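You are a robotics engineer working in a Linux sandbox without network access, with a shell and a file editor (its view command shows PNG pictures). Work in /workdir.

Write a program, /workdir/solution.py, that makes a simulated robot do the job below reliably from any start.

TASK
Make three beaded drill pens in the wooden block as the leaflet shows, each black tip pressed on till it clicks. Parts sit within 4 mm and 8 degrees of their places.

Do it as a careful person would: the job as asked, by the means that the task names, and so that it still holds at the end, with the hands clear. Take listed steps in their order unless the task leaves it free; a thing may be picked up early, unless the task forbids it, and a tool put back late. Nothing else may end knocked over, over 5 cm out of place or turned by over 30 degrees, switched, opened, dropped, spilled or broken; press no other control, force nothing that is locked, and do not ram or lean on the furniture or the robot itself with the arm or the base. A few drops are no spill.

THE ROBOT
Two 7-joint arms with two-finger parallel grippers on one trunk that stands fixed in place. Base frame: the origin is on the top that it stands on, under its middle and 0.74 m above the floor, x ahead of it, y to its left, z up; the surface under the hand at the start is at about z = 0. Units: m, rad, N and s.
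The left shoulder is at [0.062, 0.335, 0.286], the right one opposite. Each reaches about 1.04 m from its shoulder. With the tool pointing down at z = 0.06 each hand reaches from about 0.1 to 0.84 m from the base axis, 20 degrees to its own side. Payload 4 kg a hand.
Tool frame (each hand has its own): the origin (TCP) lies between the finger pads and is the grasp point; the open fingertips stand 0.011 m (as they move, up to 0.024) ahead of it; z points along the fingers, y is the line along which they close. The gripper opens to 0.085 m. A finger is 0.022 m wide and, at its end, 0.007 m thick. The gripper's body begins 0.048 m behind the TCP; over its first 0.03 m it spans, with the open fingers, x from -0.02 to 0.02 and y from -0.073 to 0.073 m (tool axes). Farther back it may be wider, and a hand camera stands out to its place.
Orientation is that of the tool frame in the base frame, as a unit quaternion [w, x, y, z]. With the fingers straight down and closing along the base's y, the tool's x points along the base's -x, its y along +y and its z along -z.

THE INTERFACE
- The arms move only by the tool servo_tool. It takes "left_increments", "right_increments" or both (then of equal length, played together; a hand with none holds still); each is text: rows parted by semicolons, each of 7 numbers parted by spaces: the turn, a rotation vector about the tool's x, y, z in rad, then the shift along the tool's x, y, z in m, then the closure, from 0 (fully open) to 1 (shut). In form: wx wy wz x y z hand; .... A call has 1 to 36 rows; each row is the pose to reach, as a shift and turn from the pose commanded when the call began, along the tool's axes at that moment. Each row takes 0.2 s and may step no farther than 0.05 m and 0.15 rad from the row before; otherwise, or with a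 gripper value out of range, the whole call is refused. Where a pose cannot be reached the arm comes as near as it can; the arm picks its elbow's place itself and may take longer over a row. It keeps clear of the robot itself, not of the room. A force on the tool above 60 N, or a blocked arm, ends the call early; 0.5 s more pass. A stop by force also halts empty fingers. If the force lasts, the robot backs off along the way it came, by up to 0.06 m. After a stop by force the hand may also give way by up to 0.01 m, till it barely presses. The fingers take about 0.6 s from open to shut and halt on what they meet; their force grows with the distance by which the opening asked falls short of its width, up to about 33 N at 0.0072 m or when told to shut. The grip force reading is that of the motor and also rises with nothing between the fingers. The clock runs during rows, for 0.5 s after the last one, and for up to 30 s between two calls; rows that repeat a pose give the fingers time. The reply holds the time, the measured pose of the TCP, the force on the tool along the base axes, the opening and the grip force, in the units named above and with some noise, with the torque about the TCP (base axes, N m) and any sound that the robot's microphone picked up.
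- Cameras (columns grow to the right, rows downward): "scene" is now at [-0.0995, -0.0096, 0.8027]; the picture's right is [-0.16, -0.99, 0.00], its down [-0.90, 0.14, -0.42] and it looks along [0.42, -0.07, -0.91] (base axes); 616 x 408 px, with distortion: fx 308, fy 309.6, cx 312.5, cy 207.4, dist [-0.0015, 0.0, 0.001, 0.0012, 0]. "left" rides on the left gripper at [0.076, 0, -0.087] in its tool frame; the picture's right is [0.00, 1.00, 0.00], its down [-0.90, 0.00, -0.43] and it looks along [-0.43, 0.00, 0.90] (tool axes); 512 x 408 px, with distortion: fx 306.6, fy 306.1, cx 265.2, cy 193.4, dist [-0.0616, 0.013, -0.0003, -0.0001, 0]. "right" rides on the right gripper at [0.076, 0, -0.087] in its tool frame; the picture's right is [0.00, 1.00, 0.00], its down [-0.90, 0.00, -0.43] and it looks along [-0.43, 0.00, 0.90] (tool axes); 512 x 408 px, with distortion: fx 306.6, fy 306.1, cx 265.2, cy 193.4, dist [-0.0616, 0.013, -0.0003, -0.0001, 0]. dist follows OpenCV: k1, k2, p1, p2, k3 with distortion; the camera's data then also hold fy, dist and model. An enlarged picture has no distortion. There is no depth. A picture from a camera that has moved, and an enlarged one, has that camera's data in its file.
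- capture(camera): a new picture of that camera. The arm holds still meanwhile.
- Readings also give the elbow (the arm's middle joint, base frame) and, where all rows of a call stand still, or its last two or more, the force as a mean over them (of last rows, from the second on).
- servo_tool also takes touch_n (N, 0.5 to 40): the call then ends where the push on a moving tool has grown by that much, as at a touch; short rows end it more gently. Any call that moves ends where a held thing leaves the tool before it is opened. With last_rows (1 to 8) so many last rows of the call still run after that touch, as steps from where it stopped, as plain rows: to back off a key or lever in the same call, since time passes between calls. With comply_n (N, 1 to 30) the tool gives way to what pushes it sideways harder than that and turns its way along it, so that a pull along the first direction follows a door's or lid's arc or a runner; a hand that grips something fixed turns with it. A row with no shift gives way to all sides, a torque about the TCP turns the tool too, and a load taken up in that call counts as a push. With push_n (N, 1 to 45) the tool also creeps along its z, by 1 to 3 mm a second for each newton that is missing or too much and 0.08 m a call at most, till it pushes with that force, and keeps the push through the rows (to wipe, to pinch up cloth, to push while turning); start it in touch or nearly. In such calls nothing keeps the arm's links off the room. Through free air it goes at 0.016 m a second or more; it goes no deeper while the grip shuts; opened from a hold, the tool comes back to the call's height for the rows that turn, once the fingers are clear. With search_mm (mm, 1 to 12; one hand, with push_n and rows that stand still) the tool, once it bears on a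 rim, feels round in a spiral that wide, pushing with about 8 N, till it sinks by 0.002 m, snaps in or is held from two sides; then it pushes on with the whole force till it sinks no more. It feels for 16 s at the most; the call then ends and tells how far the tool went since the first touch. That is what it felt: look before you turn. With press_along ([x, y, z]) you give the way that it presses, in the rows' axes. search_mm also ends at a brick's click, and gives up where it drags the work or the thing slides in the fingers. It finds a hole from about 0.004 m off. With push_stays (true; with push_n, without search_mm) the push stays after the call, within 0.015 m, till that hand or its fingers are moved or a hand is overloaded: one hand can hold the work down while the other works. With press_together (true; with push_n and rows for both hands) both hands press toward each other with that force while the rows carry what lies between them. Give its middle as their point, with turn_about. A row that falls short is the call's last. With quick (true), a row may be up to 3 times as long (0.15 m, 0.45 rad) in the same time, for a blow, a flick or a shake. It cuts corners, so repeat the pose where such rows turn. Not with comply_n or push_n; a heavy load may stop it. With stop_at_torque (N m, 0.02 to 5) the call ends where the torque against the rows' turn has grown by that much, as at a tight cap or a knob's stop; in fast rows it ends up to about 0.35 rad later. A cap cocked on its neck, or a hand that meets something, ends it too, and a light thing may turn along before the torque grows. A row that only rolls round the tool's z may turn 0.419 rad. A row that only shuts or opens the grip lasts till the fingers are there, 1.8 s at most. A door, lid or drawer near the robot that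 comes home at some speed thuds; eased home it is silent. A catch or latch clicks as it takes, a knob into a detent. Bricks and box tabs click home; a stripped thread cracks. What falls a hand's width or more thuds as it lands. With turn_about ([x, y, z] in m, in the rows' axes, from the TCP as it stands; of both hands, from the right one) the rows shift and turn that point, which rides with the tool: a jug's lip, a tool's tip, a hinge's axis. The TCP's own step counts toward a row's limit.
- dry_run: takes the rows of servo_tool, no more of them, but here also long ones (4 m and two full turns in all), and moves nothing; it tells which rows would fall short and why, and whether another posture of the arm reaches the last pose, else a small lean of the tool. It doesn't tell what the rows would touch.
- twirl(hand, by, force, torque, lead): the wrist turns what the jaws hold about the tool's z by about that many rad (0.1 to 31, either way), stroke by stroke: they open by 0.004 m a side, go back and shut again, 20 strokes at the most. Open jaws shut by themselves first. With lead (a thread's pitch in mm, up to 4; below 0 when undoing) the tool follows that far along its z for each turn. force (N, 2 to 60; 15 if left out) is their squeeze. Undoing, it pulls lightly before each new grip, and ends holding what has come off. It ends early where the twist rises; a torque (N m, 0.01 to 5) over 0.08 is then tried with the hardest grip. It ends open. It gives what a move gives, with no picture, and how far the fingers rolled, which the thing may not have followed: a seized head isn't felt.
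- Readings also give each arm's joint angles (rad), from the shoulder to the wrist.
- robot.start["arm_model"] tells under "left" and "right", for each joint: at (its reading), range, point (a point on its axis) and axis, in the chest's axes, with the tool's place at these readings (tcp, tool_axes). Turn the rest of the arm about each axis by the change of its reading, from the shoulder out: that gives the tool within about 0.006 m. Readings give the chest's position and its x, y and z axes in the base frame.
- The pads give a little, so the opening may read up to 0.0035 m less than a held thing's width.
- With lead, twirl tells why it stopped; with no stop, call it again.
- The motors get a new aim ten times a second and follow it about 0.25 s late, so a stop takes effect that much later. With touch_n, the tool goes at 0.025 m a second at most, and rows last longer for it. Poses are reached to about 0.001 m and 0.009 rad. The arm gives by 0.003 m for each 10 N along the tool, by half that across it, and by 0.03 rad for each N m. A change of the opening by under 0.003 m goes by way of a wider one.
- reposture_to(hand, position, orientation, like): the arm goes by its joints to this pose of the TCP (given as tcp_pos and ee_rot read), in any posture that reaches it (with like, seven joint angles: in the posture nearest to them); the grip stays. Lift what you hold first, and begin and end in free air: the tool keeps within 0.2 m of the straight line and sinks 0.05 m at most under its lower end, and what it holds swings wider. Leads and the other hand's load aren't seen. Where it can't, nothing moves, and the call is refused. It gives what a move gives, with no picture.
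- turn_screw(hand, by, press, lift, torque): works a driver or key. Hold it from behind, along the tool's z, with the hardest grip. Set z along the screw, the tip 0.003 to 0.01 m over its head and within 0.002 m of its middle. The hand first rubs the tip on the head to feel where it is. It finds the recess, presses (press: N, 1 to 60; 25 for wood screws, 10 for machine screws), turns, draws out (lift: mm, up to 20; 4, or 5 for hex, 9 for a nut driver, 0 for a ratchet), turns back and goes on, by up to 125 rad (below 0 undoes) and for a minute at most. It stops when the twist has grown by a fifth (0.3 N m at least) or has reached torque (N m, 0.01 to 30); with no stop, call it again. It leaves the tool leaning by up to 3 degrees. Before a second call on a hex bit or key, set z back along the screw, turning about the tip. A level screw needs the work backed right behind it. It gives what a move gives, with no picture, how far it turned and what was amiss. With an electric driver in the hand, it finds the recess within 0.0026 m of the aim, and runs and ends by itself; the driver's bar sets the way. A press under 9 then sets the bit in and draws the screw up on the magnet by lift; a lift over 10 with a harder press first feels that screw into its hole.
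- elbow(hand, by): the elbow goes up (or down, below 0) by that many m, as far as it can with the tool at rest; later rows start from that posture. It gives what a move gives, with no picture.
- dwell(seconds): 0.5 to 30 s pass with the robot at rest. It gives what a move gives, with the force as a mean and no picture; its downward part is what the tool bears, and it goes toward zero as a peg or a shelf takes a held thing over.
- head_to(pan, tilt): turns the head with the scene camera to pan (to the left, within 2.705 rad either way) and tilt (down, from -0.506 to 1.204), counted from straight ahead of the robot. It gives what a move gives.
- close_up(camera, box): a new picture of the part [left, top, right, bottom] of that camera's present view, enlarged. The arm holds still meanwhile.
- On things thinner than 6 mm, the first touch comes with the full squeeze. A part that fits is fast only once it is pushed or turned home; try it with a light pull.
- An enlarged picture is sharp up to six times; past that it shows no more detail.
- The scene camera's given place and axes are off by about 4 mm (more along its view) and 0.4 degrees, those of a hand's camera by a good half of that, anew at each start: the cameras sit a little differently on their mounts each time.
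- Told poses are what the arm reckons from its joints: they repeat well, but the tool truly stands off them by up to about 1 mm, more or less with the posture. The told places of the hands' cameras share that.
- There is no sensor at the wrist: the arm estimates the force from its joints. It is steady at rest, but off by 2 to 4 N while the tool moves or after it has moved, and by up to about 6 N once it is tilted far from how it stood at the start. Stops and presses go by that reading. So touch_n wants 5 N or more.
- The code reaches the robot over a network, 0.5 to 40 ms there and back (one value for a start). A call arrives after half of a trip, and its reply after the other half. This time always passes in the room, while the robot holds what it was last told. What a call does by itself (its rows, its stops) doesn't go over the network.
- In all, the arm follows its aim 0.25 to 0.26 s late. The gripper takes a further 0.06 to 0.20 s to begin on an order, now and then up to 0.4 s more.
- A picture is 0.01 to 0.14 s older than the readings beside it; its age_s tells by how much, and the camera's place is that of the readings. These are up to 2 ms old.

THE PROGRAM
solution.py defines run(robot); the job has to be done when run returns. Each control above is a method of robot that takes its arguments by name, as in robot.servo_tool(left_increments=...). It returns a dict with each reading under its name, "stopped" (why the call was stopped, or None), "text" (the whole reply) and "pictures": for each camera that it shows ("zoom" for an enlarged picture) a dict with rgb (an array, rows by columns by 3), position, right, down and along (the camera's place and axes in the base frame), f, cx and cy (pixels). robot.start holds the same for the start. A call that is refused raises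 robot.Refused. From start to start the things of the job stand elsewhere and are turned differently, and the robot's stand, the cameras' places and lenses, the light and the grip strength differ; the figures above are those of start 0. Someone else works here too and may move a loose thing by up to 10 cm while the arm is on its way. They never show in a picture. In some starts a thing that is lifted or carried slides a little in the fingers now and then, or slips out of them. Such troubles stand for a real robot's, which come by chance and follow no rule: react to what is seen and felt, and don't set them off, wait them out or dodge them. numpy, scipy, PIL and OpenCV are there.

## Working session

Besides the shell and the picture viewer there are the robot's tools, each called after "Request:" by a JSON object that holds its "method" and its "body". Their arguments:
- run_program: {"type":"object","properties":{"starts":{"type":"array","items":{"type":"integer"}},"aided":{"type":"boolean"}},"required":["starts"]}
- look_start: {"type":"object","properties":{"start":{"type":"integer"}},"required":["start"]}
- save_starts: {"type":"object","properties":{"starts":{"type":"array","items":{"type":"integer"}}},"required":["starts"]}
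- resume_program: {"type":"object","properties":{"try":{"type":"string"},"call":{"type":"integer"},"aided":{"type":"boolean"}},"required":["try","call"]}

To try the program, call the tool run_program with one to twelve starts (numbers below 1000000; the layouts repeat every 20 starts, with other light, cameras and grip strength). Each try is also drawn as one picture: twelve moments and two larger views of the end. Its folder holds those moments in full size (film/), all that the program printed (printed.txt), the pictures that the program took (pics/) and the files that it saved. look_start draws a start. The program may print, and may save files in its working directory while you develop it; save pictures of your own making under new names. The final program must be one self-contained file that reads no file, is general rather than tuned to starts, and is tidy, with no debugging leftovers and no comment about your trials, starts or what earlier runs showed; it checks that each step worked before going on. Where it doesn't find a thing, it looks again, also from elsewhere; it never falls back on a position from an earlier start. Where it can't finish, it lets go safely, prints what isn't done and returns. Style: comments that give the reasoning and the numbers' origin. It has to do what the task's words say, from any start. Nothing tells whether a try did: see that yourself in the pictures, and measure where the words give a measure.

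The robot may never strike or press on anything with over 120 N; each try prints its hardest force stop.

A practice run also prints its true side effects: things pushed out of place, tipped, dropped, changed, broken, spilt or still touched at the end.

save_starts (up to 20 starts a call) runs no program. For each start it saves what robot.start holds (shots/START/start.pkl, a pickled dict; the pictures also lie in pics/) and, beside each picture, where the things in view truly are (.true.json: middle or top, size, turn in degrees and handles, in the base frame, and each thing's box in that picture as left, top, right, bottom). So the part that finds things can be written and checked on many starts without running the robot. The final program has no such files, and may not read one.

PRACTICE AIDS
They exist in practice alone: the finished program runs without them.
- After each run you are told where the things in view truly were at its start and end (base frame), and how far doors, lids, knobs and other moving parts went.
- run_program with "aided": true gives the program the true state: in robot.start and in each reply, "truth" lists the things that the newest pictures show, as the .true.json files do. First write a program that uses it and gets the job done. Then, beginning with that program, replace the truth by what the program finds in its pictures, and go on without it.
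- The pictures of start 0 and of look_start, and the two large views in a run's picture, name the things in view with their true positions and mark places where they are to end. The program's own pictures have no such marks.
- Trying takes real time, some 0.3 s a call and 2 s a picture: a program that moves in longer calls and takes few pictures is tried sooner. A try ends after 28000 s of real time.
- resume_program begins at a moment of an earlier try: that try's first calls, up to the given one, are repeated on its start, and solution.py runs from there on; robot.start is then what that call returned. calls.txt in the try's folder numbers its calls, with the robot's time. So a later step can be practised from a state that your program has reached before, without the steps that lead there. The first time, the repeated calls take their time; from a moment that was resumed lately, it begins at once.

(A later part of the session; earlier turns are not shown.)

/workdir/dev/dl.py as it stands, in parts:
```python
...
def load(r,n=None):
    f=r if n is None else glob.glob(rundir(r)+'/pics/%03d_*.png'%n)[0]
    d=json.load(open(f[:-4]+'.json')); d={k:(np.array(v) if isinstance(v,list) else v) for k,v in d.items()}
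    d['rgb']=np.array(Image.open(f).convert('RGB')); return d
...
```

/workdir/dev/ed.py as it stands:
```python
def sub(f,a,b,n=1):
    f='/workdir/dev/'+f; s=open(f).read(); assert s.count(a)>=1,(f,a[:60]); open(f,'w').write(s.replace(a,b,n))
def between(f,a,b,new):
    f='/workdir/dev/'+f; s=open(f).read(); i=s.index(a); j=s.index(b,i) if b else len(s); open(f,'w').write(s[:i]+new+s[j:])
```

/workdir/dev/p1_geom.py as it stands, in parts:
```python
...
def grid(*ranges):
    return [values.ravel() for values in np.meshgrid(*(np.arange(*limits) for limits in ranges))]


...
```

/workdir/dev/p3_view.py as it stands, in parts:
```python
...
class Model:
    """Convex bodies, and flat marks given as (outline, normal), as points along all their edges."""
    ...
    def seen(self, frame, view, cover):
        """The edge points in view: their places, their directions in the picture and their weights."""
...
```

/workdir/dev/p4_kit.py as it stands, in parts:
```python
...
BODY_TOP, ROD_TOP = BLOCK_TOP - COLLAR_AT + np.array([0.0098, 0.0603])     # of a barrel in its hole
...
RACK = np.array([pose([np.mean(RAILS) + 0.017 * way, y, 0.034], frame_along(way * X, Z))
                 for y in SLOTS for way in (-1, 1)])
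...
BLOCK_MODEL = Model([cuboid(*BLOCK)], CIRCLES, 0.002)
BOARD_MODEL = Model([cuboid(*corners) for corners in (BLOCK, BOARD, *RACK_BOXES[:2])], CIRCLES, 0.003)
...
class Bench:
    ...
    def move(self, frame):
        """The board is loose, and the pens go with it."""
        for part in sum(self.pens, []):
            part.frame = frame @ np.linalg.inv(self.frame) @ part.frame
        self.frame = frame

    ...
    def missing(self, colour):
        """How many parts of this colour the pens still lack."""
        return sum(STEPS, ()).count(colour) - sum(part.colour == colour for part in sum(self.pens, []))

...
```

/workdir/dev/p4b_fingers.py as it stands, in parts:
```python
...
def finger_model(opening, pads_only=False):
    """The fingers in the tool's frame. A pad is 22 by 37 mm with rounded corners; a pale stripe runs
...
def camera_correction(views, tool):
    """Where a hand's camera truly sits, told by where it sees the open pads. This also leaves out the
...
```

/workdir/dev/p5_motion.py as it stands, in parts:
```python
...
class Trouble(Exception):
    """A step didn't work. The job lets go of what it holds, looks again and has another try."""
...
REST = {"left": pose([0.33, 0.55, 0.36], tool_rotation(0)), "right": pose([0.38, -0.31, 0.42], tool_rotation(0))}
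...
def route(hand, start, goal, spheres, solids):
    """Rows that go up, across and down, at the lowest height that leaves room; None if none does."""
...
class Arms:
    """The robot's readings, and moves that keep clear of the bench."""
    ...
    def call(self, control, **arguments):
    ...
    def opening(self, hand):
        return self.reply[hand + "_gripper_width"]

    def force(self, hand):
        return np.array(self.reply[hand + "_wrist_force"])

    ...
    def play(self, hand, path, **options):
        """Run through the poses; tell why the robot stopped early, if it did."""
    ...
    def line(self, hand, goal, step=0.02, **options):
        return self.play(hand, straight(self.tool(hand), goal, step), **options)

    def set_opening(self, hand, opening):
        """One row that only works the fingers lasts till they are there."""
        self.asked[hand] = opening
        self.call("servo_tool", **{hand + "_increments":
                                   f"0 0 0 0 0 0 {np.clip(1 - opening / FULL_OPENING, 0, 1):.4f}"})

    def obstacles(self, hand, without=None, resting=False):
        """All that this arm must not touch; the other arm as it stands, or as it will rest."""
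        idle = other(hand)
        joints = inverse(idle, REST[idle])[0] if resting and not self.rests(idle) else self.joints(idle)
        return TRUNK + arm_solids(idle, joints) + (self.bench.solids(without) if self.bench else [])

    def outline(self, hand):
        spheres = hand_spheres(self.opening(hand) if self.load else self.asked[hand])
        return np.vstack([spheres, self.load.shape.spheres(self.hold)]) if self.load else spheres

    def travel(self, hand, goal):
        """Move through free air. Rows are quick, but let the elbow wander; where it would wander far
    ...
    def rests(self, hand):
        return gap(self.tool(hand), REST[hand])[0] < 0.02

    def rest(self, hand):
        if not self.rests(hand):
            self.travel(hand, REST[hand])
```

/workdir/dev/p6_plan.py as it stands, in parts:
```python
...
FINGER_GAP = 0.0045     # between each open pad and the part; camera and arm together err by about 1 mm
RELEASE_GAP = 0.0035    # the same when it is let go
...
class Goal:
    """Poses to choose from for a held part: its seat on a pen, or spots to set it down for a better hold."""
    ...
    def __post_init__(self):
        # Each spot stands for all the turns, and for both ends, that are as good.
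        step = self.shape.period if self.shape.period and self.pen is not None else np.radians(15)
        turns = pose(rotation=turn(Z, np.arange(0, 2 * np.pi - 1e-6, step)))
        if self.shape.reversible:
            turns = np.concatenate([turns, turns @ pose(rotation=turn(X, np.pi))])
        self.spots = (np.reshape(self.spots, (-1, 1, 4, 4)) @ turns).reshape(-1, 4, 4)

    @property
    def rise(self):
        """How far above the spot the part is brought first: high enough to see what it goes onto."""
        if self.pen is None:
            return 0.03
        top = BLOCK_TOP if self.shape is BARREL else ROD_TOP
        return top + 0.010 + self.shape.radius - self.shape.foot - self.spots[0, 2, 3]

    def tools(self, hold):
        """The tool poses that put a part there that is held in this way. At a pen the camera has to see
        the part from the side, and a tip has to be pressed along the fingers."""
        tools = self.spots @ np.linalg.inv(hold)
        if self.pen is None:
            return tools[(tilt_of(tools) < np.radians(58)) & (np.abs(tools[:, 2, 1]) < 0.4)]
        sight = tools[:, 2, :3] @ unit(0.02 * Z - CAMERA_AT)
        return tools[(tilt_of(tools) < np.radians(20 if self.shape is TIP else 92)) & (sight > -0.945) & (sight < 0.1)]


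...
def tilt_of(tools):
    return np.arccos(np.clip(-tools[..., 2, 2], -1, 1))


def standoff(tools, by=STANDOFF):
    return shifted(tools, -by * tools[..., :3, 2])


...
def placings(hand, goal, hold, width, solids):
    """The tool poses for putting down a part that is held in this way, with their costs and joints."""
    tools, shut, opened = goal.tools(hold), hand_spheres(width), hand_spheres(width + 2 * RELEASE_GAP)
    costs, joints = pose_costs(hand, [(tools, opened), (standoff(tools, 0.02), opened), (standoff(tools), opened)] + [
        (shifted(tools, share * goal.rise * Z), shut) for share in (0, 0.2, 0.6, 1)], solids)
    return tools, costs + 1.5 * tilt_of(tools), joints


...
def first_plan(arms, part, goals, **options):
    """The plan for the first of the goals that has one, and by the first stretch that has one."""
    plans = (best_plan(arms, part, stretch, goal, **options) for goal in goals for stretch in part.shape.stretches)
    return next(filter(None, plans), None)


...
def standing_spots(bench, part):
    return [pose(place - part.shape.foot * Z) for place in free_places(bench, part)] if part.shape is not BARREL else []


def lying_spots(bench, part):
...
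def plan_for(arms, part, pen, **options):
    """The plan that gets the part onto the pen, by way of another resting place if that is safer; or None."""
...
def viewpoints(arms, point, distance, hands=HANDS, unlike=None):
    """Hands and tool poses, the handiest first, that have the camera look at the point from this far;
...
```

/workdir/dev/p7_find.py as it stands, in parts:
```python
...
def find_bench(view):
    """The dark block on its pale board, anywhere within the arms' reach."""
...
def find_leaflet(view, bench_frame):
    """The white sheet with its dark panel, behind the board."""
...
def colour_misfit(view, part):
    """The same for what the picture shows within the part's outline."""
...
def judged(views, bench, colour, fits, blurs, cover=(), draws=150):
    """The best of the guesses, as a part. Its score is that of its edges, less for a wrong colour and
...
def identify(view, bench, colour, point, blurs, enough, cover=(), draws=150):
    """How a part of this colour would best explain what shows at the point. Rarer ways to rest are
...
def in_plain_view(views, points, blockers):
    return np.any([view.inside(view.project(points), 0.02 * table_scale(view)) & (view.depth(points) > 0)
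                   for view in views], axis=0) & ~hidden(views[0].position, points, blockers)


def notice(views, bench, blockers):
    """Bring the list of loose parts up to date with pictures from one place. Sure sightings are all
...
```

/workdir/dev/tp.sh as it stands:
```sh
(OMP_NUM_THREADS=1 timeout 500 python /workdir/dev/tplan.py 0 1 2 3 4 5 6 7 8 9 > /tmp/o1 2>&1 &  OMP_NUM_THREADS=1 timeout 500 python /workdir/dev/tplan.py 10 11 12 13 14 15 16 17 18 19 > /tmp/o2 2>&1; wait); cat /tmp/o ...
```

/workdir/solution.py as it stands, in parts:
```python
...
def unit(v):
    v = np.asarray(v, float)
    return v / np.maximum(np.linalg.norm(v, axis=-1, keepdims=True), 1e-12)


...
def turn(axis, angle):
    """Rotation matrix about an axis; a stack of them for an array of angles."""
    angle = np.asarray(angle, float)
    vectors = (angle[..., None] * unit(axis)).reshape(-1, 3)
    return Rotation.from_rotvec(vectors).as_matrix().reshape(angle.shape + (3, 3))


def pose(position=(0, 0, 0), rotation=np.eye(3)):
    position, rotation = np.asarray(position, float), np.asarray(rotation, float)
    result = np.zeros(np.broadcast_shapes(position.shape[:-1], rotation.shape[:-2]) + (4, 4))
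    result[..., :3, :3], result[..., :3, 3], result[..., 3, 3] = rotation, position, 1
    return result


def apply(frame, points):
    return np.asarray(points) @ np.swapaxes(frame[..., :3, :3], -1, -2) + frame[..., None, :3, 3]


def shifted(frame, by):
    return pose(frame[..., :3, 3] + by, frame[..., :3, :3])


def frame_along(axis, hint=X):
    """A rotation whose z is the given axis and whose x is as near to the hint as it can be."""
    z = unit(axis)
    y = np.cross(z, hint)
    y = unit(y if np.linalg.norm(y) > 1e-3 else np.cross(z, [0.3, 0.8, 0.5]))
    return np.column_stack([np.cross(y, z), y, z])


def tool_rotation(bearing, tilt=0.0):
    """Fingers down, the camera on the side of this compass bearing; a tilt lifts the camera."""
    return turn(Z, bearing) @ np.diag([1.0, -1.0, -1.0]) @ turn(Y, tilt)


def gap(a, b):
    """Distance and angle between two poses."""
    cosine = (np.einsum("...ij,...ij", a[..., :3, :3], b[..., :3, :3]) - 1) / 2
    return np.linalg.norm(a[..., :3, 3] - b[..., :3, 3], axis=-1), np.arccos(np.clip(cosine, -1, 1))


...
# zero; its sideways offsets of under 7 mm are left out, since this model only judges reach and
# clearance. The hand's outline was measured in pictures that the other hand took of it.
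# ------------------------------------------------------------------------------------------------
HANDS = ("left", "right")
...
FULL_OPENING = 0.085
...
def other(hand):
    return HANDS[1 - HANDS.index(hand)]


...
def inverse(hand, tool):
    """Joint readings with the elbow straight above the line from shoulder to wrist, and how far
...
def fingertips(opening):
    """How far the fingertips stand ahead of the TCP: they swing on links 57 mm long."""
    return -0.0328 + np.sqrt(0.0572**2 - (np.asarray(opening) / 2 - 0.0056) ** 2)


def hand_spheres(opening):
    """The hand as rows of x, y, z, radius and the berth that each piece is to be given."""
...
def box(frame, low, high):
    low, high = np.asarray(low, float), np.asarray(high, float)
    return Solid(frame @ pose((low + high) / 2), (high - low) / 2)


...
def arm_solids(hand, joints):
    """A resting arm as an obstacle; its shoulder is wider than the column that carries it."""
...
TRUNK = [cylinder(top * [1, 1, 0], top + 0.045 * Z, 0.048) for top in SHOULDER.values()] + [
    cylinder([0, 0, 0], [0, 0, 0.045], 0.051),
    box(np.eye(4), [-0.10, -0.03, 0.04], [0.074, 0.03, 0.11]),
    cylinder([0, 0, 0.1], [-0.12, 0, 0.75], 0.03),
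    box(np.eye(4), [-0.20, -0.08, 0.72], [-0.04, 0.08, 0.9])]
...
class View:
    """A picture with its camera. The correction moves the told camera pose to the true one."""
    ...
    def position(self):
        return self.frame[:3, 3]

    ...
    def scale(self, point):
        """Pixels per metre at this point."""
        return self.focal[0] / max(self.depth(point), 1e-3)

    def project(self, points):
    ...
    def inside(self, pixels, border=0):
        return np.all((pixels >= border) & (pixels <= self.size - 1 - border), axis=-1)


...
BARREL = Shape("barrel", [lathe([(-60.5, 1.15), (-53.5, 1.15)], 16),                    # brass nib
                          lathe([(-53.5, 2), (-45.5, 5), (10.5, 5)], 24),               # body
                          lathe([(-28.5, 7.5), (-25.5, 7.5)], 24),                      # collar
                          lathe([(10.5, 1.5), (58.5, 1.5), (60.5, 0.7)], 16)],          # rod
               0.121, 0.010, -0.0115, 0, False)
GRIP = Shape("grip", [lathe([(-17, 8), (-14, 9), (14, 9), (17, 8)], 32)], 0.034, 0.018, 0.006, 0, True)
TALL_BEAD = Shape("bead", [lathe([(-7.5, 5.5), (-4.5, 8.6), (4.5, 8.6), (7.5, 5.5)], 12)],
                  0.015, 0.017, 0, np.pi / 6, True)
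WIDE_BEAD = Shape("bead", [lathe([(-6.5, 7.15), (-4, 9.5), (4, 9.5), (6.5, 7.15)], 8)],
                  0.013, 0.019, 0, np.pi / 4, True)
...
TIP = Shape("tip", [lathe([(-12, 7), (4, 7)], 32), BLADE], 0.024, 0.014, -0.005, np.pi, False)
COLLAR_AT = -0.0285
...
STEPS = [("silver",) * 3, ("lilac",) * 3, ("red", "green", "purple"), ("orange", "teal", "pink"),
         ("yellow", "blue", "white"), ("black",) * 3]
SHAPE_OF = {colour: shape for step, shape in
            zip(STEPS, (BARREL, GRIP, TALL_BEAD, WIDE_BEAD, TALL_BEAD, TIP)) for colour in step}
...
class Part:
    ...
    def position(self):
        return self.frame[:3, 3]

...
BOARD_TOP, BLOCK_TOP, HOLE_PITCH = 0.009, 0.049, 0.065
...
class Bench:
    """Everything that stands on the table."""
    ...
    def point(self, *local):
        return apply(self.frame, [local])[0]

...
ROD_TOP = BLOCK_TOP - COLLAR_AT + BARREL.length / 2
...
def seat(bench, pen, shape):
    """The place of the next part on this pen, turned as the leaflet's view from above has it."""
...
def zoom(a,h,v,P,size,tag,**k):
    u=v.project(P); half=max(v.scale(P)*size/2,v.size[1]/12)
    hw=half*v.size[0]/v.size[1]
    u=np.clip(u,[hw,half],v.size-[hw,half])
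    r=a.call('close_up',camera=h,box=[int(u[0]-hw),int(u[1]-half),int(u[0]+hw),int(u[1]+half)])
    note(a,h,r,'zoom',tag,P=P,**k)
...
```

```bash
cd /workdir && cat > dev/p8_job.py <<'E'


# ------------------------------------------------------------------------------------------------
# Looking
# ------------------------------------------------------------------------------------------------

SURE = 0.40     # a fit to a thing that is there scores 0.5 to 0.8, one to the bare bench under 0.3
# The stretch of table, in the bench's frame, over which parts are looked for.
SEARCH_X, SEARCH_Y = (-0.30, 0.24), (-0.53, 0.46)


class Eyes:
    """The three cameras, and the corrections from their told places to their true ones."""

    def __init__(self, arms):
        self.arms = arms
        self.lenses = {camera: View(picture) for camera, picture in arms.reply["pictures"].items()}
        self.mounts = {hand: np.linalg.inv(arms.tool(hand)) @ self.lenses[hand].told for hand in HANDS}
        self.corrections = {camera: np.eye(4) for camera in self.lenses}

    def lens(self, camera):
        """The camera as it stands now, to aim with; its picture is an old one."""
        lens = self.lenses[camera]
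        told = self.arms.tool(camera) @ self.mounts[camera] if camera in HANDS else lens.told
        lens.frame = told @ self.corrections[camera]
        return lens

    def wide(self, camera):
        picture = self.arms.call("capture", camera=camera)["pictures"][camera]
        self.lenses[camera] = View(picture)
        return View(picture, self.corrections[camera])

    def enlarged(self, camera, middle, share):
        size = self.lenses[camera].size
        half = np.clip(share, 1 / 6, 1) * size / 2
        middle = np.clip(middle, half, size - half)
        corners = np.rint([middle - half, middle + half]).astype(int).ravel().tolist()
        return View(self.arms.call("close_up", camera=camera, box=corners)["pictures"]["zoom"],
                    self.corrections[camera])

    def close(self, camera, points, border):
        """An enlarged picture of these points with a border (m) round them."""
        lens = self.lens(camera)
        pixels, margin = lens.project(points), border * lens.scale(np.mean(points, axis=0))
        low, high = np.maximum(pixels.min(0) - margin, 0), np.minimum(pixels.max(0) + margin, lens.size)
        return self.enlarged(camera, (low + high) / 2, np.max((high - low) / lens.size))

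    def tiles(self, points):
        """The head's view of all between these points, in overlapping pieces of two pixels to the mm."""
        lens, share = self.lens("scene"), 1 / 4.5
        pixels, size = lens.project(points), share * lens.size
        low, high = np.maximum(pixels.min(0), 0), np.minimum(pixels.max(0), lens.size)
        columns, rows = (np.linspace(a + step / 2, b - step / 2, int((b - a - step) / (step - 12)) + 2)
                         for a, b, step in zip(low, high, size))
        return [self.enlarged("scene", np.array([column, row]), share) for row in rows for column in columns]

    def fingers(self, hand):
        return finger_model(self.arms.opening(hand)), self.arms.tool(hand)


class Scout:
    """Finds out where things are, and keeps the bench's record of them true."""

    def __init__(self, arms):
        self.arms, self.eyes = arms, Eyes(arms)

    @property
    def bench(self):
        return self.arms.bench

    def get_bearings(self):
        """Find block and leaflet with the head, and then the block again with a hand, which knows its own
        camera's place to a fraction of a millimetre. The difference is the error of the head's camera."""
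        view = self.eyes.lens("scene")
        for pan in (0, 0.4, -0.4, None):
            block = find_bench(view)
            leaflet = find_leaflet(view, block.frame)
            if block.score > SURE and leaflet.score > 0.3:
                break
            if pan is None:
                raise Trouble("the block and the leaflet aren't to be seen")
            self.arms.rest_both()
            self.arms.call("head_to", pan=pan, tilt=1.1)
            view = self.eyes.wide("scene")
        self.arms.bench = Bench(block.frame, leaflet.frame)
        self.arms.rest_both()
        for hand in HANDS:
            self.calibrate(hand)
        self.measure_block()
        self.bench.leaflet = self.bench.frame @ np.linalg.inv(block.frame) @ leaflet.frame

    def calibrate(self, hand):
        """If something behind the pads blurs their outline, turn the hand and look again."""
        pads = [(0.005, side * 0.0455, fingertips(FULL_OPENING) - 0.012) for side in (1, -1)]
        for bearing in (0.5, -0.5, 1.0, 0):
            tool = self.arms.tool(hand)
            correction, score = camera_correction(
                [self.eyes.close(hand, apply(tool, [pad]), 0.024) for pad in pads], tool)
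            if score > SURE:
                self.eyes.corrections[hand] = correction
                return
            self.arms.travel(hand, pose(REST[hand][:3, 3], tool_rotation(bearing)))
        raise Trouble(f"the {hand} camera doesn't see its own fingers")

    def look_at(self, point, distance, unlike=None):
        """Aim a hand's camera at the point; tell which hand it is, or None if neither can."""
        for hand, tool in viewpoints(self.arms, point, distance, unlike=unlike)[:12:2]:
            if route(hand, self.arms.tool(hand), tool, hand_spheres(0.03), self.arms.obstacles(hand, resting=True)):
                self.arms.bring(hand, tool, 0.03)
                return hand
        return None

    def measure_block(self):
        sight = None
        for _ in range(3):
            hand = self.look_at(self.bench.point(-0.012, 0, BLOCK_TOP), 0.22, sight)
            if hand is None:
                break
            view = self.eyes.wide(hand)
            fits = [Fit(BOARD_MODEL, shifted(self.bench.frame, [x, y, 0]), [0.005, 0.005, 0.0003, 0, 0, 0.015])
                    for x in (-0.01, 0, 0.01) for y in (-0.01, 0, 0.01)]
            fit = best_fit(fits, [view], (0.008, 0.004, 0.002, 0.001, 0.0005), [self.eyes.fingers(hand)], 500)
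            if fit.score > SURE:
                self.bench.move(fit.frame)
                return
            sight = view.frame[:3, 2]
        raise Trouble("the hands' cameras don't find the block")

    def blockers(self, camera):
        """What may stand between this camera and a loose part."""
        fixed = Bench(self.bench.frame, self.bench.leaflet, [], self.bench.pens).solids() + TRUNK
        for hand in HANDS:
            fixed += ([box(self.arms.tool(hand), [-0.018, -0.075, -0.05], [0.018, 0.075, 0.024])] if hand == camera
                      else arm_solids(hand, self.arms.joints(hand)))
        return fixed

    def survey(self):
        """Look the table over with the head. The board shows where its camera truly sits."""
        self.arms.rest_both()
        self.eyes.wide("scene")
        views = self.eyes.tiles(apply(self.bench.frame, [(x, y, 0) for x in SEARCH_X for y in SEARCH_Y]))
        landmarks = apply(self.bench.frame, BOARD_MODEL.points)
        fit = best_fit([Fit(BOARD_MODEL, self.bench.frame, [0.006, 0.006, 0.005, 0.007, 0.007, 0.007])],
                       [view for view in views if view.inside(view.project(landmarks)).sum() > 40],
                       (0.008, 0.004, 0.002, 0.001), draws=500)
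        if fit.score > SURE:
            true = self.bench.frame @ np.linalg.inv(fit.frame) @ views[0].frame
            self.eyes.corrections["scene"] = np.linalg.inv(views[0].told) @ true
            for view in views:
                view.frame = true
        notice(views, self.bench, self.blockers("scene"))
        return views

    def find(self, colour):
        """The loose parts of this colour. If none is known, the head looks; then a hand goes over the
        table, first where the head can't see."""
        def known():
            return [part for part in self.bench.loose if part.colour == colour]

        if not known():
            views = self.survey()
            x, y = grid((*SEARCH_X, 0.03), (*SEARCH_Y, 0.03))
            spots = apply(self.bench.frame, np.column_stack([x, y, 0 * x + 0.016]))
            spots = spots[np.min([solid.distance(spots) for solid in self.blockers("scene")], axis=0) > 0.006]
            urgency = 1.0 + 9 * ~in_plain_view(views, spots, self.blockers("scene"))
            while not known() and urgency.any():
                apart = np.linalg.norm(spots[:, None] - spots, axis=-1)
                chosen = np.argmax((apart < 0.09) @ urgency * (urgency > 0))
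                hand = self.look_at(spots[chosen], 0.24)
                if hand:
                    view = self.eyes.wide(hand)
                    notice([view], self.bench, self.blockers(hand))
                    urgency[in_plain_view([view], spots, self.blockers(hand)) & (apart[chosen] < 0.18)] = 0
                urgency[apart[chosen] < 0.035] = 0
        if not known():
            raise Trouble(f"no {colour} part is to be found")
        return known()

    def inspect(self, hand, part):
        """Measure a loose part closely. If it isn't there, see what else is near, and tell False."""
        bench = self.bench
        view = self.eyes.close(hand, apply(part.frame, part.shape.corners), 0.014)
        cover = bench.cover(part.position, [part]) + [self.eyes.fingers(hand)]
        rivals = []
        if part.shape is BARREL:
            rivals += [judged([view], bench, part.colour, [Fit(BARREL.model, way, [0.003, 0.002, 0.0005, 0, 0, 0.01])],
                              FINE, cover, 400) for way in bench.frame @ RACK if gap(way, part.frame)[0] < 0.04]
        if all(rival.score < SURE for rival in rivals):
            rivals.append(identify(view, bench, part.colour, part.position, FINE, 0.5, cover, 250))
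        best = max(rivals, key=lambda rival: rival.score)
        if best.score > SURE:
            alike = [Part(colour, best.frame) for colour in LOOKS
                     if SHAPE_OF[colour] is part.shape and bench.missing(colour)]
            truest, wanted = min(alike, key=lambda rival: colour_misfit(view, rival)), part.colour
            part.colour, part.frame, part.score = truest.colour, best.frame, MEASURED
            return part.colour == wanted
        bench.loose.remove(part)
        bench.decoys.append(part)
        notice([self.eyes.wide(hand)], bench, self.blockers(hand))
        return False

    def measure_hold(self, hand):
        """How the part truly sits in the fingers. The pads centre it and keep it square to their faces,
        but it can slide and swing between them."""
        arms, shape = self.arms, self.arms.load.shape
        tool = arms.tool(hand)
        guess = tool @ arms.hold
        axes = frame_along(guess[:3, 2], np.cross(tool[:3, 1], guess[:3, 2]))
        view = self.eyes.close(hand, apply(guess, shape.corners), 0.009)
        cover = [self.eyes.fingers(hand)]
        long = shape is BARREL
        spread = [0.0012, 0.0004, 0.0012, 0.006 if long else 0.02, 0.02 if long else 0.04, 0.05 * bool(shape.period)]
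        fit = best_fit([Fit(shape.model, guess, spread, axes)], [view], FINE[1:], cover, 600)
        if fit.score < 0.5:
            slid = [pose(guess[:3, 3] + axes @ [x, 0, z], turn(axes[:, 1], swing) @ guess[:3, :3])
                    for x, z, swing in zip(*grid((-0.005, 0.006, 0.005), (-0.008, 0.009, 0.004), (-0.3, 0.4, 0.3)))]
            far = best_fit([Fit(shape.model, frame, np.multiply(spread, [2, 1, 2, 2, 4, 2]), axes) for frame in slid],
                           [view], FINE, cover)
            fit = far if far.score > fit.score + 0.05 else fit
        if fit.score < 0.3:
            raise Trouble(f"the {arms.load.name} doesn't show between the fingers")
        arms.hold = np.linalg.inv(tool) @ fit.frame

    def measure_pen(self, hand, pen):
        """Where the pen, or its hole, stands as this hand sees it. A barrel has a degree of play."""
        bench, arms, parts = self.bench, self.arms, self.bench.pens[pen]
        cover = [self.eyes.fingers(hand), (arms.load.shape.model, arms.tool(hand) @ arms.hold)]
        if parts:
            frame = parts[0].frame
            model = Model([apply(np.linalg.inv(frame) @ part.frame, piece)
                           for part in parts for piece in part.shape.pieces])
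            view = self.eyes.close(hand, apply(frame, np.outer([COLLAR_AT, -BARREL.foot], Z)), 0.012)
            fit = best_fit([Fit(model, frame, [0.0015, 0.0015, 0.0004, 0.005, 0.005, 0])], [view], FINE,
                           cover + bench.cover(frame[:3, 3], parts), 600)
        else:
            frame, view = bench.frame, self.eyes.wide(hand)
            fit = best_fit([Fit(BLOCK_MODEL, frame, [0.002, 0.002, 0.0004, 0, 0, 0.005])], [view], FINE[:4],
                           cover + [(part.shape.model, part.frame) for part in sum(bench.pens, [])], 600)
        if fit.score < 0.3:
            raise Trouble("the pen isn't where it was")
        return fit.frame @ np.linalg.inv(frame)

    def look_on_pen(self, hand, pen, colour, seat):
        """The part as it sits on the pen, on its seat or higher up; None if it isn't there."""
        shape = SHAPE_OF[colour]
        rise = max(ROD_TOP - shape.foot - seat[2, 3], 0) if shape is not BARREL else 0.02
        view = self.eyes.close(hand, apply(seat, shape.corners), 0.012)
        cover = self.bench.cover(seat[:3, 3]) + [self.eyes.fingers(hand)]
        spread = [0.0006, 0.0006, 0.0015, 0.01, 0.01, 0.12 * bool(shape.period)]
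        part = judged([view], self.bench, colour, [Fit(shape.model, seat, spread)], FINE[1:], cover, 600)
        if part.score < SURE:
            view = self.eyes.close(hand, np.vstack([apply(shifted(seat, up * Z), shape.corners) for up in (0, rise)]), 0.008)
            fits = [Fit(shape.model, pose(seat[:3, 3] + up * Z, turn(Z, yaw) @ seat[:3, :3]), spread)
                    for up, yaw in zip(*grid((-0.003, rise, 0.003), (0, shape.period or 0.1, 0.4)))]
            part = judged([view], self.bench, colour, fits, FINE, cover, 300)
        return part if part.score > 0.3 else None


# ------------------------------------------------------------------------------------------------
# The job
# ------------------------------------------------------------------------------------------------

TOUCH = 8           # N; the force reading wanders by up to 4 N while the tool moves
SQUEEZE = 0.008     # asking for this much less than a part's width gives the full grip
LET_FALL = 0.001    # a part is let go this far above its place, so that it is never pushed against it
TRIES = 9


class Job:
    def __init__(self, robot):
        self.arms = Arms(robot)
        self.scout = Scout(self.arms)
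        self.hand = None        # the working hand

    @property
    def bench(self):
        return self.arms.bench

    def reach_for(self, colour, pen):
        """Bring a hand before a part of this colour and measure it from there: the closing line then lies
        across the line of sight, so the part is centred between the pads however far off it truly is."""
        arms, scout = self.arms, self.scout
        for _ in range(6):
            parts = sorted(scout.find(colour), key=lambda part: part.position[1] if part.shape is BARREL
                           else -part.score - part.upright)
            parts.sort(key=lambda part: part.score < MEASURED)
            part, plan = next(((part, plan) for part in parts for plan in [plan_for(arms, part, pen)] if plan),
                              (parts[0], None))
            for _ in range(3):
                if plan:
                    self.hand = plan.hand
                    arms.bring(plan.hand, standoff(plan.pick), plan.width + 2 * FINGER_GAP)
                else:
                    self.hand = scout.look_at(part.position, 0.17)
                if self.hand is None:
                    raise Trouble(f"the {part.name} is out of reach")
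                was_upright = part.upright
                if not scout.inspect(self.hand, part):
                    break
                again = plan and part.upright == was_upright and first_plan(arms, part, [plan.goal], inertia=2)
                plan = again or plan_for(arms, part, pen)
                if plan is None:
                    raise Trouble(f"there is no room to take hold of the {part.name}")
                distance, angle = gap(arms.tool(self.hand), standoff(plan.pick))
                if plan.hand == self.hand and distance < 0.015 and angle < 0.45:
                    return part, plan
        raise Trouble(f"the {colour} part is never where it was seen")

    def grasp(self, pick, width):
        """From the standoff, go in along the fingers and shut them."""
        arms, hand = self.arms, self.hand
        arms.line(hand, standoff(pick, 0.035))
        if abs(arms.opening(hand) - width - 2 * FINGER_GAP) > 0.002:
            arms.set_opening(hand, width + 2 * FINGER_GAP)
        if arms.line(hand, pick, 0.004, touch_n=TOUCH):
            raise Trouble("the fingers met something on their way to the part")
        arms.settle(hand, pick)
        arms.set_opening(hand, width - SQUEEZE)
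        if not -0.0036 < arms.opening(hand) - width < 0.0025:
            raise Trouble(f"the fingers shut on {arms.opening(hand) * 1000:.0f} mm, not on the part")

    def pick_up(self, part, plan):
        arms, hand = self.arms, self.hand
        part.score = 0.5        # from here on it may be pushed or dropped
        self.grasp(plan.pick, plan.width)
        arms.load, arms.hold = part, np.linalg.inv(arms.tool(hand)) @ part.frame
        arms.hold[1, 3] = 0
        self.bench.loose.remove(part)
        stopped = arms.line(hand, shifted(arms.tool(hand), 0.04 * Z), 0.01)
        if stopped:
            raise Trouble(f"lifting the {part.name}: {stopped}")

    def carry(self, goal, width):
        """Bring the held part above the handiest of the goal's spots, and tell which that is."""
        arms, hand = self.arms, self.hand
        solids = arms.obstacles(hand)
        tools, costs, joints = placings(hand, goal, arms.hold, width, solids)
        costs += 0.25 * np.abs(joints - inverse(hand, arms.tool(hand))[0]).max(-1)
        for i in np.argsort(costs)[:np.isfinite(costs).sum()]:
            above = shifted(tools[i], goal.rise * Z)
            if route(hand, arms.tool(hand), above, arms.outline(hand), solids):
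                arms.travel(hand, above)
                arms.settle(hand, above)
                return tools[i] @ arms.hold
        raise Trouble(f"the {arms.load.name} can't be brought to its place as it is held")

    def aim(self, goal, width):
        """Carry the part above a spot and measure the hold there. If the part has slid, the hand must
        stand otherwise than planned, so the way to put it down is chosen anew."""
        for _ in range(3):
            spot, hold = self.carry(goal, width), self.arms.hold
            self.scout.measure_hold(self.hand)
            distance, angle = gap(hold, self.arms.hold)
            if distance < 0.004 and angle < 0.15:
                break
        return spot

    def lower(self, spot, rise):
        """Line the part up above the spot and lower it gently; tell how far above the spot it stopped."""
        arms, hand = self.arms, self.hand
        tool = spot @ np.linalg.inv(arms.hold)
        above = shifted(tool, (rise - 0.008) * Z)
        arms.line(hand, above)
        arms.settle(hand, above)
        arms.line(hand, shifted(tool, LET_FALL * Z), 0.0025, touch_n=TOUCH)
        return arms.tool(hand)[2, 3] - tool[2, 3]

    def release(self):
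        arms, hand = self.arms, self.hand
        arms.load = None
        arms.set_opening(hand, arms.opening(hand) + 2 * RELEASE_GAP)
        arms.line(hand, standoff(arms.tool(hand)), 0.01)
        arms.settle(hand, arms.tool(hand))

    def set_down(self, goal, width):
        part, spot = self.arms.load, self.aim(goal, width)
        self.lower(spot, goal.rise)
        self.release()
        part.frame = spot
        self.bench.loose.append(part)

    def press(self):
        """Press the tip on; it clicks as it takes."""
        arms, hand = self.arms, self.hand
        tool = arms.tool(hand)
        arms.line(hand, shifted(tool, -0.012 * Z), 0.001, touch_n=25)
        return "click" in arms.reply["text"]

    def put_on_pen(self, goal, width):
        arms, hand, scout, pen = self.arms, self.hand, self.scout, goal.pen
        part, planned = arms.load, self.aim(goal, width)
        for nudge in (0, 0.0012, -0.0012, 0.0024, -0.0024):
            spot = shifted(planned, apply(scout.measure_pen(hand, pen), [goal.mouth])[0] - goal.mouth)
            sight = unit((spot[:3, 3] - scout.eyes.lens(hand).position) * [1, 1, 0])
            short = self.lower(shifted(spot, nudge * sight), goal.rise)
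            if short < goal.entry - 0.004:
                break
            arms.line(hand, shifted(planned @ np.linalg.inv(arms.hold), goal.rise * Z), 0.01)
            scout.measure_hold(hand)
        else:
            raise Trouble(f"the {part.name} doesn't go on")
        if part.shape is TIP:
            self.press()
        self.release()
        seated = scout.look_on_pen(hand, pen, part.colour, spot)
        if seated is None:
            raise Trouble(f"the {part.name} isn't on its pen")
        part.frame = pose(planned[:3, 3], turn(Z, 0) @ planned[:3, :3]) if part.shape is not BARREL else self.bench.seat(pen, BARREL)
        self.bench.pens[pen].append(part)

    def let_go(self):
        """After trouble: set down what the hand still holds, and draw it back open."""
        arms, hand = self.arms, self.hand
        if hand is None:
            return
        part = arms.load
        if part and arms.opening(hand) > part.shape.stretches[0][0] - 0.0036:
            try:
                spots = standing_spots(self.bench, part) + lying_spots(self.bench, part)
                return self.set_down(Goal(part.shape, spots), arms.opening(hand))
            except Trouble as trouble:
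                print(f"Then {trouble}.")
        self.release()

    def add(self, pen, colour):
        """Put a part of this colour on the pen; tell whether it is there now."""
        for _ in range(TRIES):
            try:
                part, plan = self.reach_for(colour, pen)
                self.pick_up(part, plan)
                if plan.goal.pen is None:
                    self.set_down(plan.goal, plan.width)
                else:
                    self.put_on_pen(plan.goal, plan.width)
                    return True
            except Trouble as trouble:
                print(f"Pen {pen + 1}, {colour} {SHAPE_OF[colour].kind}: {trouble}.")
                self.let_go()
        return False

    def make_pens(self):
        """Follow the leaflet step by step. A pen that lacks a part gets none of those that go above it."""
        self.scout.get_bearings()
        for done, step in enumerate(STEPS):
            for pen, colour in enumerate(step):
                if len(self.bench.pens[pen]) == done:
                    self.add(pen, colour)


def run(robot):
    job = Job(robot)
    try:
        job.make_pens()
        job.arms.rest_both()
    except Trouble as trouble:
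        print(f"Stopped: {trouble}.")
    for pen in range(3):
        lacking = [step[pen] for step in STEPS[len(job.bench.pens[pen]) if job.bench else 0:]]
        if lacking:
            print(f"Not done: pen {pen + 1} from the left lacks its",
                  ", ".join(f"{colour} {SHAPE_OF[colour].kind}" for colour in lacking))
E
python - <<'E'
exec(open('/workdir/dev/ed.py').read())
f='p5_motion.py'
sub(f,"    def set_opening(",'''    def settle(self, hand, goal):
        """A long move ends up to 2 mm short. A short one makes that up, and brings the arm to rest."""
        for _ in range(3):
            self.line(hand, goal)
            distance, angle = gap(self.tool(hand), goal)
            if distance < 0.0003 and angle < 0.005:
                break

    def set_opening(''')
open('/workdir/dev/'+f,'a').write('''
    def rest_both(self):
        for hand in HANDS:
            self.rest(hand)

    def bring(self, hand, goal, opening):
        """Take an empty hand there. Only one arm works at a time, while the other rests."""
        self.rest(other(hand))
        self.asked[hand] = opening
        self.travel(hand, goal)
        if abs(self.opening(hand) - opening) > 0.0015:
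            self.set_opening(hand, opening)
        self.settle(hand, goal)
''')
f='p6_plan.py'
sub(f,"    def tools(self, hold):",'''    @property
    def mouth(self):
        """Where the close fit begins: the hole in the block, the top of the barrel's body, or the rod's."""
        height = BLOCK_TOP if self.shape is BARREL else BODY_TOP if self.shape is GRIP else ROD_TOP
        return np.append(self.spots[0, :2, 3], height)

    @property
    def entry(self):
        """How far above its seat the part is then. A barrel's nib and cone go in first."""
        return self.mouth[2] - self.shape.foot - self.spots[0, 2, 3] - 0.0143 * (self.shape is BARREL)

    def tools(self, hold):''')
E
cat > dev/q_trace.py <<'E'


# ---- development tracer (never part of the final program) ----
import sys as _sys, time as _time, pickle as _pickle, os as _os, traceback as _tb
from PIL import Image as _Image
np.set_printoptions(precision=1, suppress=True, linewidth=200)
_T = dict(f=None, n=0, job=None, fits=[], truth=None)
def _log(*a):
    j = _T['job']; print('%6.1f' % (j.arms.reply.get('clock', 0) if j else 0), *a, file=_T['f'], flush=True)
def _mname(m):
    for s, n in ((BARREL, 'barrel'), (GRIP, 'grip'), (TALL_BEAD, 'tall'), (WIDE_BEAD, 'wide'), (TIP, 'tip')):
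        if m is s.model: return n
    return 'board' if m is BOARD_MODEL else 'block' if m is BLOCK_MODEL else 'other'
_best_fit = best_fit
def best_fit(fits, views, blurs, cover=(), draws=300):
    fit = _best_fit(fits, views, blurs, cover, draws)
    fr = _sys._getframe(1); names = []
    while fr and len(names) < 4: names.append(fr.f_code.co_name); fr = fr.f_back
    if 'sightings' not in names and 'notice' not in names:
        who = [n for n in names if n not in ('judged', 'identify', '<listcomp>')][0]; v = views[-1]; im = v.rgb.copy()
        p, _, w = fit.model.seen(fit.frame, v, cover)
        for u in v.project(p): cv2.circle(im, (int(round(u[0])), int(round(u[1]))), 1, (0, 255, 0), -1)
        _T['n'] += 1; _Image.fromarray(im).save('f%03d_%s.jpg' % (_T['n'], who), quality=90)
        o = fit.mean * fit.spread
        _log('   fit#%d %s %s n=%d score %.2f' % (_T['n'], who, _mname(fit.model), len(fits), fit.score), 'mm', o[:3] * 1000, 'deg', np.degrees(o[3:]))
        j = _T['job']
        if _T.get('keep') and len(views) == 1:
            _T['fits'].append(dict(n=_T['n'], who=who, png=cv2.imencode('.png', v.rgb)[1], cam=(v.told, v.frame, v.focal, v.centre, v.distortion), shape=_mname(fit.model), guess=fit.guess, frame=fit.frame, score=fit.score,
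                hand=j.hand, tool=j.hand and j.arms.tool(j.hand), opening=j.hand and j.arms.opening(j.hand), hold=j.arms.hold, load=j.arms.load and j.arms.load.colour, bench=j.bench and j.bench.frame,
                pens=j.bench and [[(q.colour, q.frame) for q in pen] for pen in j.bench.pens], truth=_T['truth']))
    return fit
_call = Arms.call
def _traced_call(self, control, **a):
    r = _call(self, control, **a); _T['truth'] = r.get('truth', _T['truth']); _T['calls'] = _T.get('calls', 0) + 1
    h = a.get('hand') or ('left' if 'left_increments' in a else 'right')
    extra = [l for l in r['text'].split('\n') if any(k in l.lower() for k in ('click', 'sound', 'heard', 'thud'))]
    if r.get('stopped') or extra or 'touch_n' in a or 'push_n' in a or control == 'reposture_to':
        _log('   call', _T['calls'], control, h[0], {k: v for k, v in a.items() if k.endswith('_n')}, 'stop:', r.get('stopped'), 'z %.1f' % (self.tool(h)[2, 3] * 1000), 'F', self.force(h), 'w %.1f' % (self.opening(h) * 1000), *extra)
    return r
Arms.call = _traced_call
def _wrap(owner, name, show):
    f = getattr(owner, name) if isinstance(owner, type) else globals()[name]
    def g(*a, **k):
        t = _time.process_time()
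        try: r = f(*a, **k)
        except Trouble as e:
            if not getattr(e, 'told', 0): _log('!! TROUBLE in', name, '-', e, '(call %d)' % _T['calls']); e.told = 1
            raise
        s = show(r, *a)
        if s is not None: _log(name, s, '[%.0fs cpu]' % (_time.process_time() - t) if _time.process_time() - t > 2 else '')
        return r
    setattr(owner, name, g) if isinstance(owner, type) else globals().__setitem__(name, g)
def _p(p): return '%s%s%s:%.2f' % (p.colour[:3], (p.position * 1000).round().astype(int).tolist(), '' if p.upright else 'L', p.score)
def _pl(pl): return pl and '%s cost %.1f tilt %.0f w%.0f %s' % (pl.hand, pl.cost, np.degrees(tilt_of(pl.pick)), pl.width * 1000, 'LAY' if pl.goal.pen is None else '')
_wrap(None, 'plan_for', lambda r, a, p, pen: '%s -> %s' % (_p(p), _pl(r)))
_wrap(None, 'notice', lambda r, v, b, k: ' '.join(_p(p) for p in b.loose).replace(', ', ','))
_wrap(None, 'camera_correction', lambda r, *a: '%.2f %s' % (r[1], r[0][:3, 3] * 1000))
_wrap(Scout, 'inspect', lambda r, s, h, p: '%s %s' % (r, _p(p)))
_wrap(Scout, 'look_on_pen', lambda r, *a: r and _p(r) or 'None')
_wrap(Scout, 'look_at', lambda r, s, p, *a: '%s %s' % (r, p * 1000))
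_wrap(Job, 'reach_for', lambda r, *a: _pl(r[1]))
_wrap(Job, 'grasp', lambda r, j, *a: 'w %.1f' % (j.arms.opening(j.hand) * 1000))
_wrap(Job, 'carry', lambda r, j, *a: 'tilt %.0f' % np.degrees(tilt_of(j.arms.tool(j.hand))))
_wrap(Job, 'lower', lambda r, *a: 'short %.1f' % (r * 1000))
_wrap(Job, 'add', lambda r, j, pen, c: '===== pen %d %s %s (call %d)' % (pen, c, r, _T['calls']))
for _n in ('pick_up', 'put_on_pen', 'set_down', 'let_go', 'make_pens'): _wrap(Job, _n, lambda *a: None)
_init = Job.__init__
def _traced_init(self, robot): _init(self, robot); _T['job'] = self
Job.__init__ = _traced_init
_run = run
def run(robot):
    _T['f'] = open('trace.txt', 'w'); _T['keep'] = True; t = _time.time()
    try: _run(robot)
    except Exception: _log(_tb.format_exc()); print(_tb.format_exc()[-700:])
    finally:
        _log('END real %.0f' % (_time.time() - t)); _pickle.dump(_T['fits'], open('fits.pkl', 'wb'))
E
cat dev/b.sh; dev/b.sh dev/p[0-8]*.py dev/q_trace.py && python -c "
import solution"
```

```text
#!/bin/bash
cd /workdir; cat "$@" > solution.py; python3 -m py_compile solution.py
```

Request:
{"method": "run_program", "body": {"starts": [0]}}

```text
start 0: the program ran to its end; ended at 1186 s after 1112 calls; force stops 0; side effects: pen block tipped; picture: runs/012_start0/film.png
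truly, at the start (base frame, m): silver pen barrel middle [0.286, 0.275, 0.034], turned 90.0 degrees; lilac pen grip middle [0.086, 0.166, 0.017], turned -54.0 degrees; red bead middle [0.453, -0.026, 0.017], turned -158.0 degrees; orange bead middle [0.401, -0.334, 0.016], turned 102.0 degrees; yellow bead middle [0.188, 0.011, 0.008], turned -10.0 degrees; silver pen barrel middle [0.286, 0.215, 0.034], turned 90.0 degrees; lilac pen grip middle [0.404, 0.202, 0.026], turned 116.0 degrees; green bead middle [0.374, -0.118, 0.017], turned -35.0 degrees; teal bead middle [0.234, -0.224, 0.016], turned 14.0 degrees; blue bead middle [0.452, -0.1, 0.017], turned -24.0 degrees; silver pen barrel middle [0.286, 0.155, 0.034], turned 90.0 degrees; lilac pen grip middle [0.421, 0.355, 0.026], turned 168.0 degrees; purple bead middle [0.143, -0.265, 0.008], turned -125.0 degrees; pink bead middle [0.402, 0.042, 0.016], turned -179.0 degrees; white bead middle [0.424, 0.076, 0.017], turned 164.0 degrees; black placer tip middle [0.379, -0.253, 0.021], turned -96.0 degrees
truly, at the end (base frame, m): silver pen barrel middle [0.346, -0.128, 0.035], turned 96.0 degrees; lilac pen grip middle [0.334, -0.063, 0.035], turned -88.0 degrees; red bead middle [0.354, 0.003, 0.034], turned -80.0 degrees; orange bead middle [0.368, 0.004, 0.033], turned 91.0 degrees; yellow bead middle [0.381, 0.005, 0.033], turned 100.0 degrees; silver pen barrel middle [0.341, -0.062, 0.036], turned 97.0 degrees; lilac pen grip middle [0.337, -0.128, 0.035], turned 95.0 degrees; green bead middle [0.357, -0.06, 0.034], turned 97.0 degrees; teal bead middle [0.371, -0.059, 0.034], turned 97.0 degrees; blue bead middle [0.385, -0.058, 0.033], turned 98.0 degrees; silver pen barrel middle [0.336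, 0.002, 0.035], turned 97.0 degrees; lilac pen grip middle [0.329, 0.001, 0.035], turned 95.0 degrees; purple bead middle [0.362, -0.126, 0.034], turned -86.0 degrees; pink bead middle [0.376, -0.125, 0.033], turned -53.0 degrees; white bead middle [0.39, -0.124, 0.033], turned 88.0 degrees; black placer tip middle [0.401, 0.011, 0.042], turned -80.0 degrees
Pen 2, lilac grip: the fingers shut on 10 mm, not on the part.
Pen 1, black tip: the pen isn't where it was.
Then the black tip can't be brought to its place as it is held.
Pen 1, black tip: the fingers met something on their way to the part.
Pen 1, black tip: the pen isn't where it was.
Pen 1, black tip: the fingers met something on their way to the part.
Pen 1, black tip: the fingers met something on their way to the part.
Pen 1, black tip: the fingers met something on their way to the part.
Pen 1, black tip: the fingers met something on their way to the part.
Pen 1, black tip: the fingers met something on their way to the part.
Pen 1, black tip: the pen isn't where it was.
Pen 2, black tip: the pen isn't where it was.
Pen 2, black tip: the pen isn't where it was.
Pen 2, black tip: the pen isn't where it was.
Pen 2, black tip: the pen isn't where it was.
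Pen 2, black tip: the fingers met something on their way to the part.
Pen 2, black tip: the fingers met something on their way to the part.
Pen 2, black tip: the fingers met something on their way to the part.
Pen 2, black tip: the fingers met something on their way to the part.
Pen 2, black tip: the fingers met something on their way to the part.
Pen 3, black tip: the fingers met something on their way to the part.
Pen 3, black tip: the fingers met something on their way to the part.
Pen 3, black tip: the pen isn't where it was.
Pen 3, black tip: the pen isn't where it was.
Pen 3, black tip: the pen isn't where it was.
Pen 3, black tip: the pen isn't where it was.
Pen 3, black tip: the pen isn't where it was.
Pen 3, black tip: the pen isn't where it was.
Pen 3, black tip: the pen isn't where it was.
Not done: pen 1 from the left lacks its black tip
Not done: pen 2 from the left lacks its black tip
Not done: pen 3 from the left lacks its black tip
```

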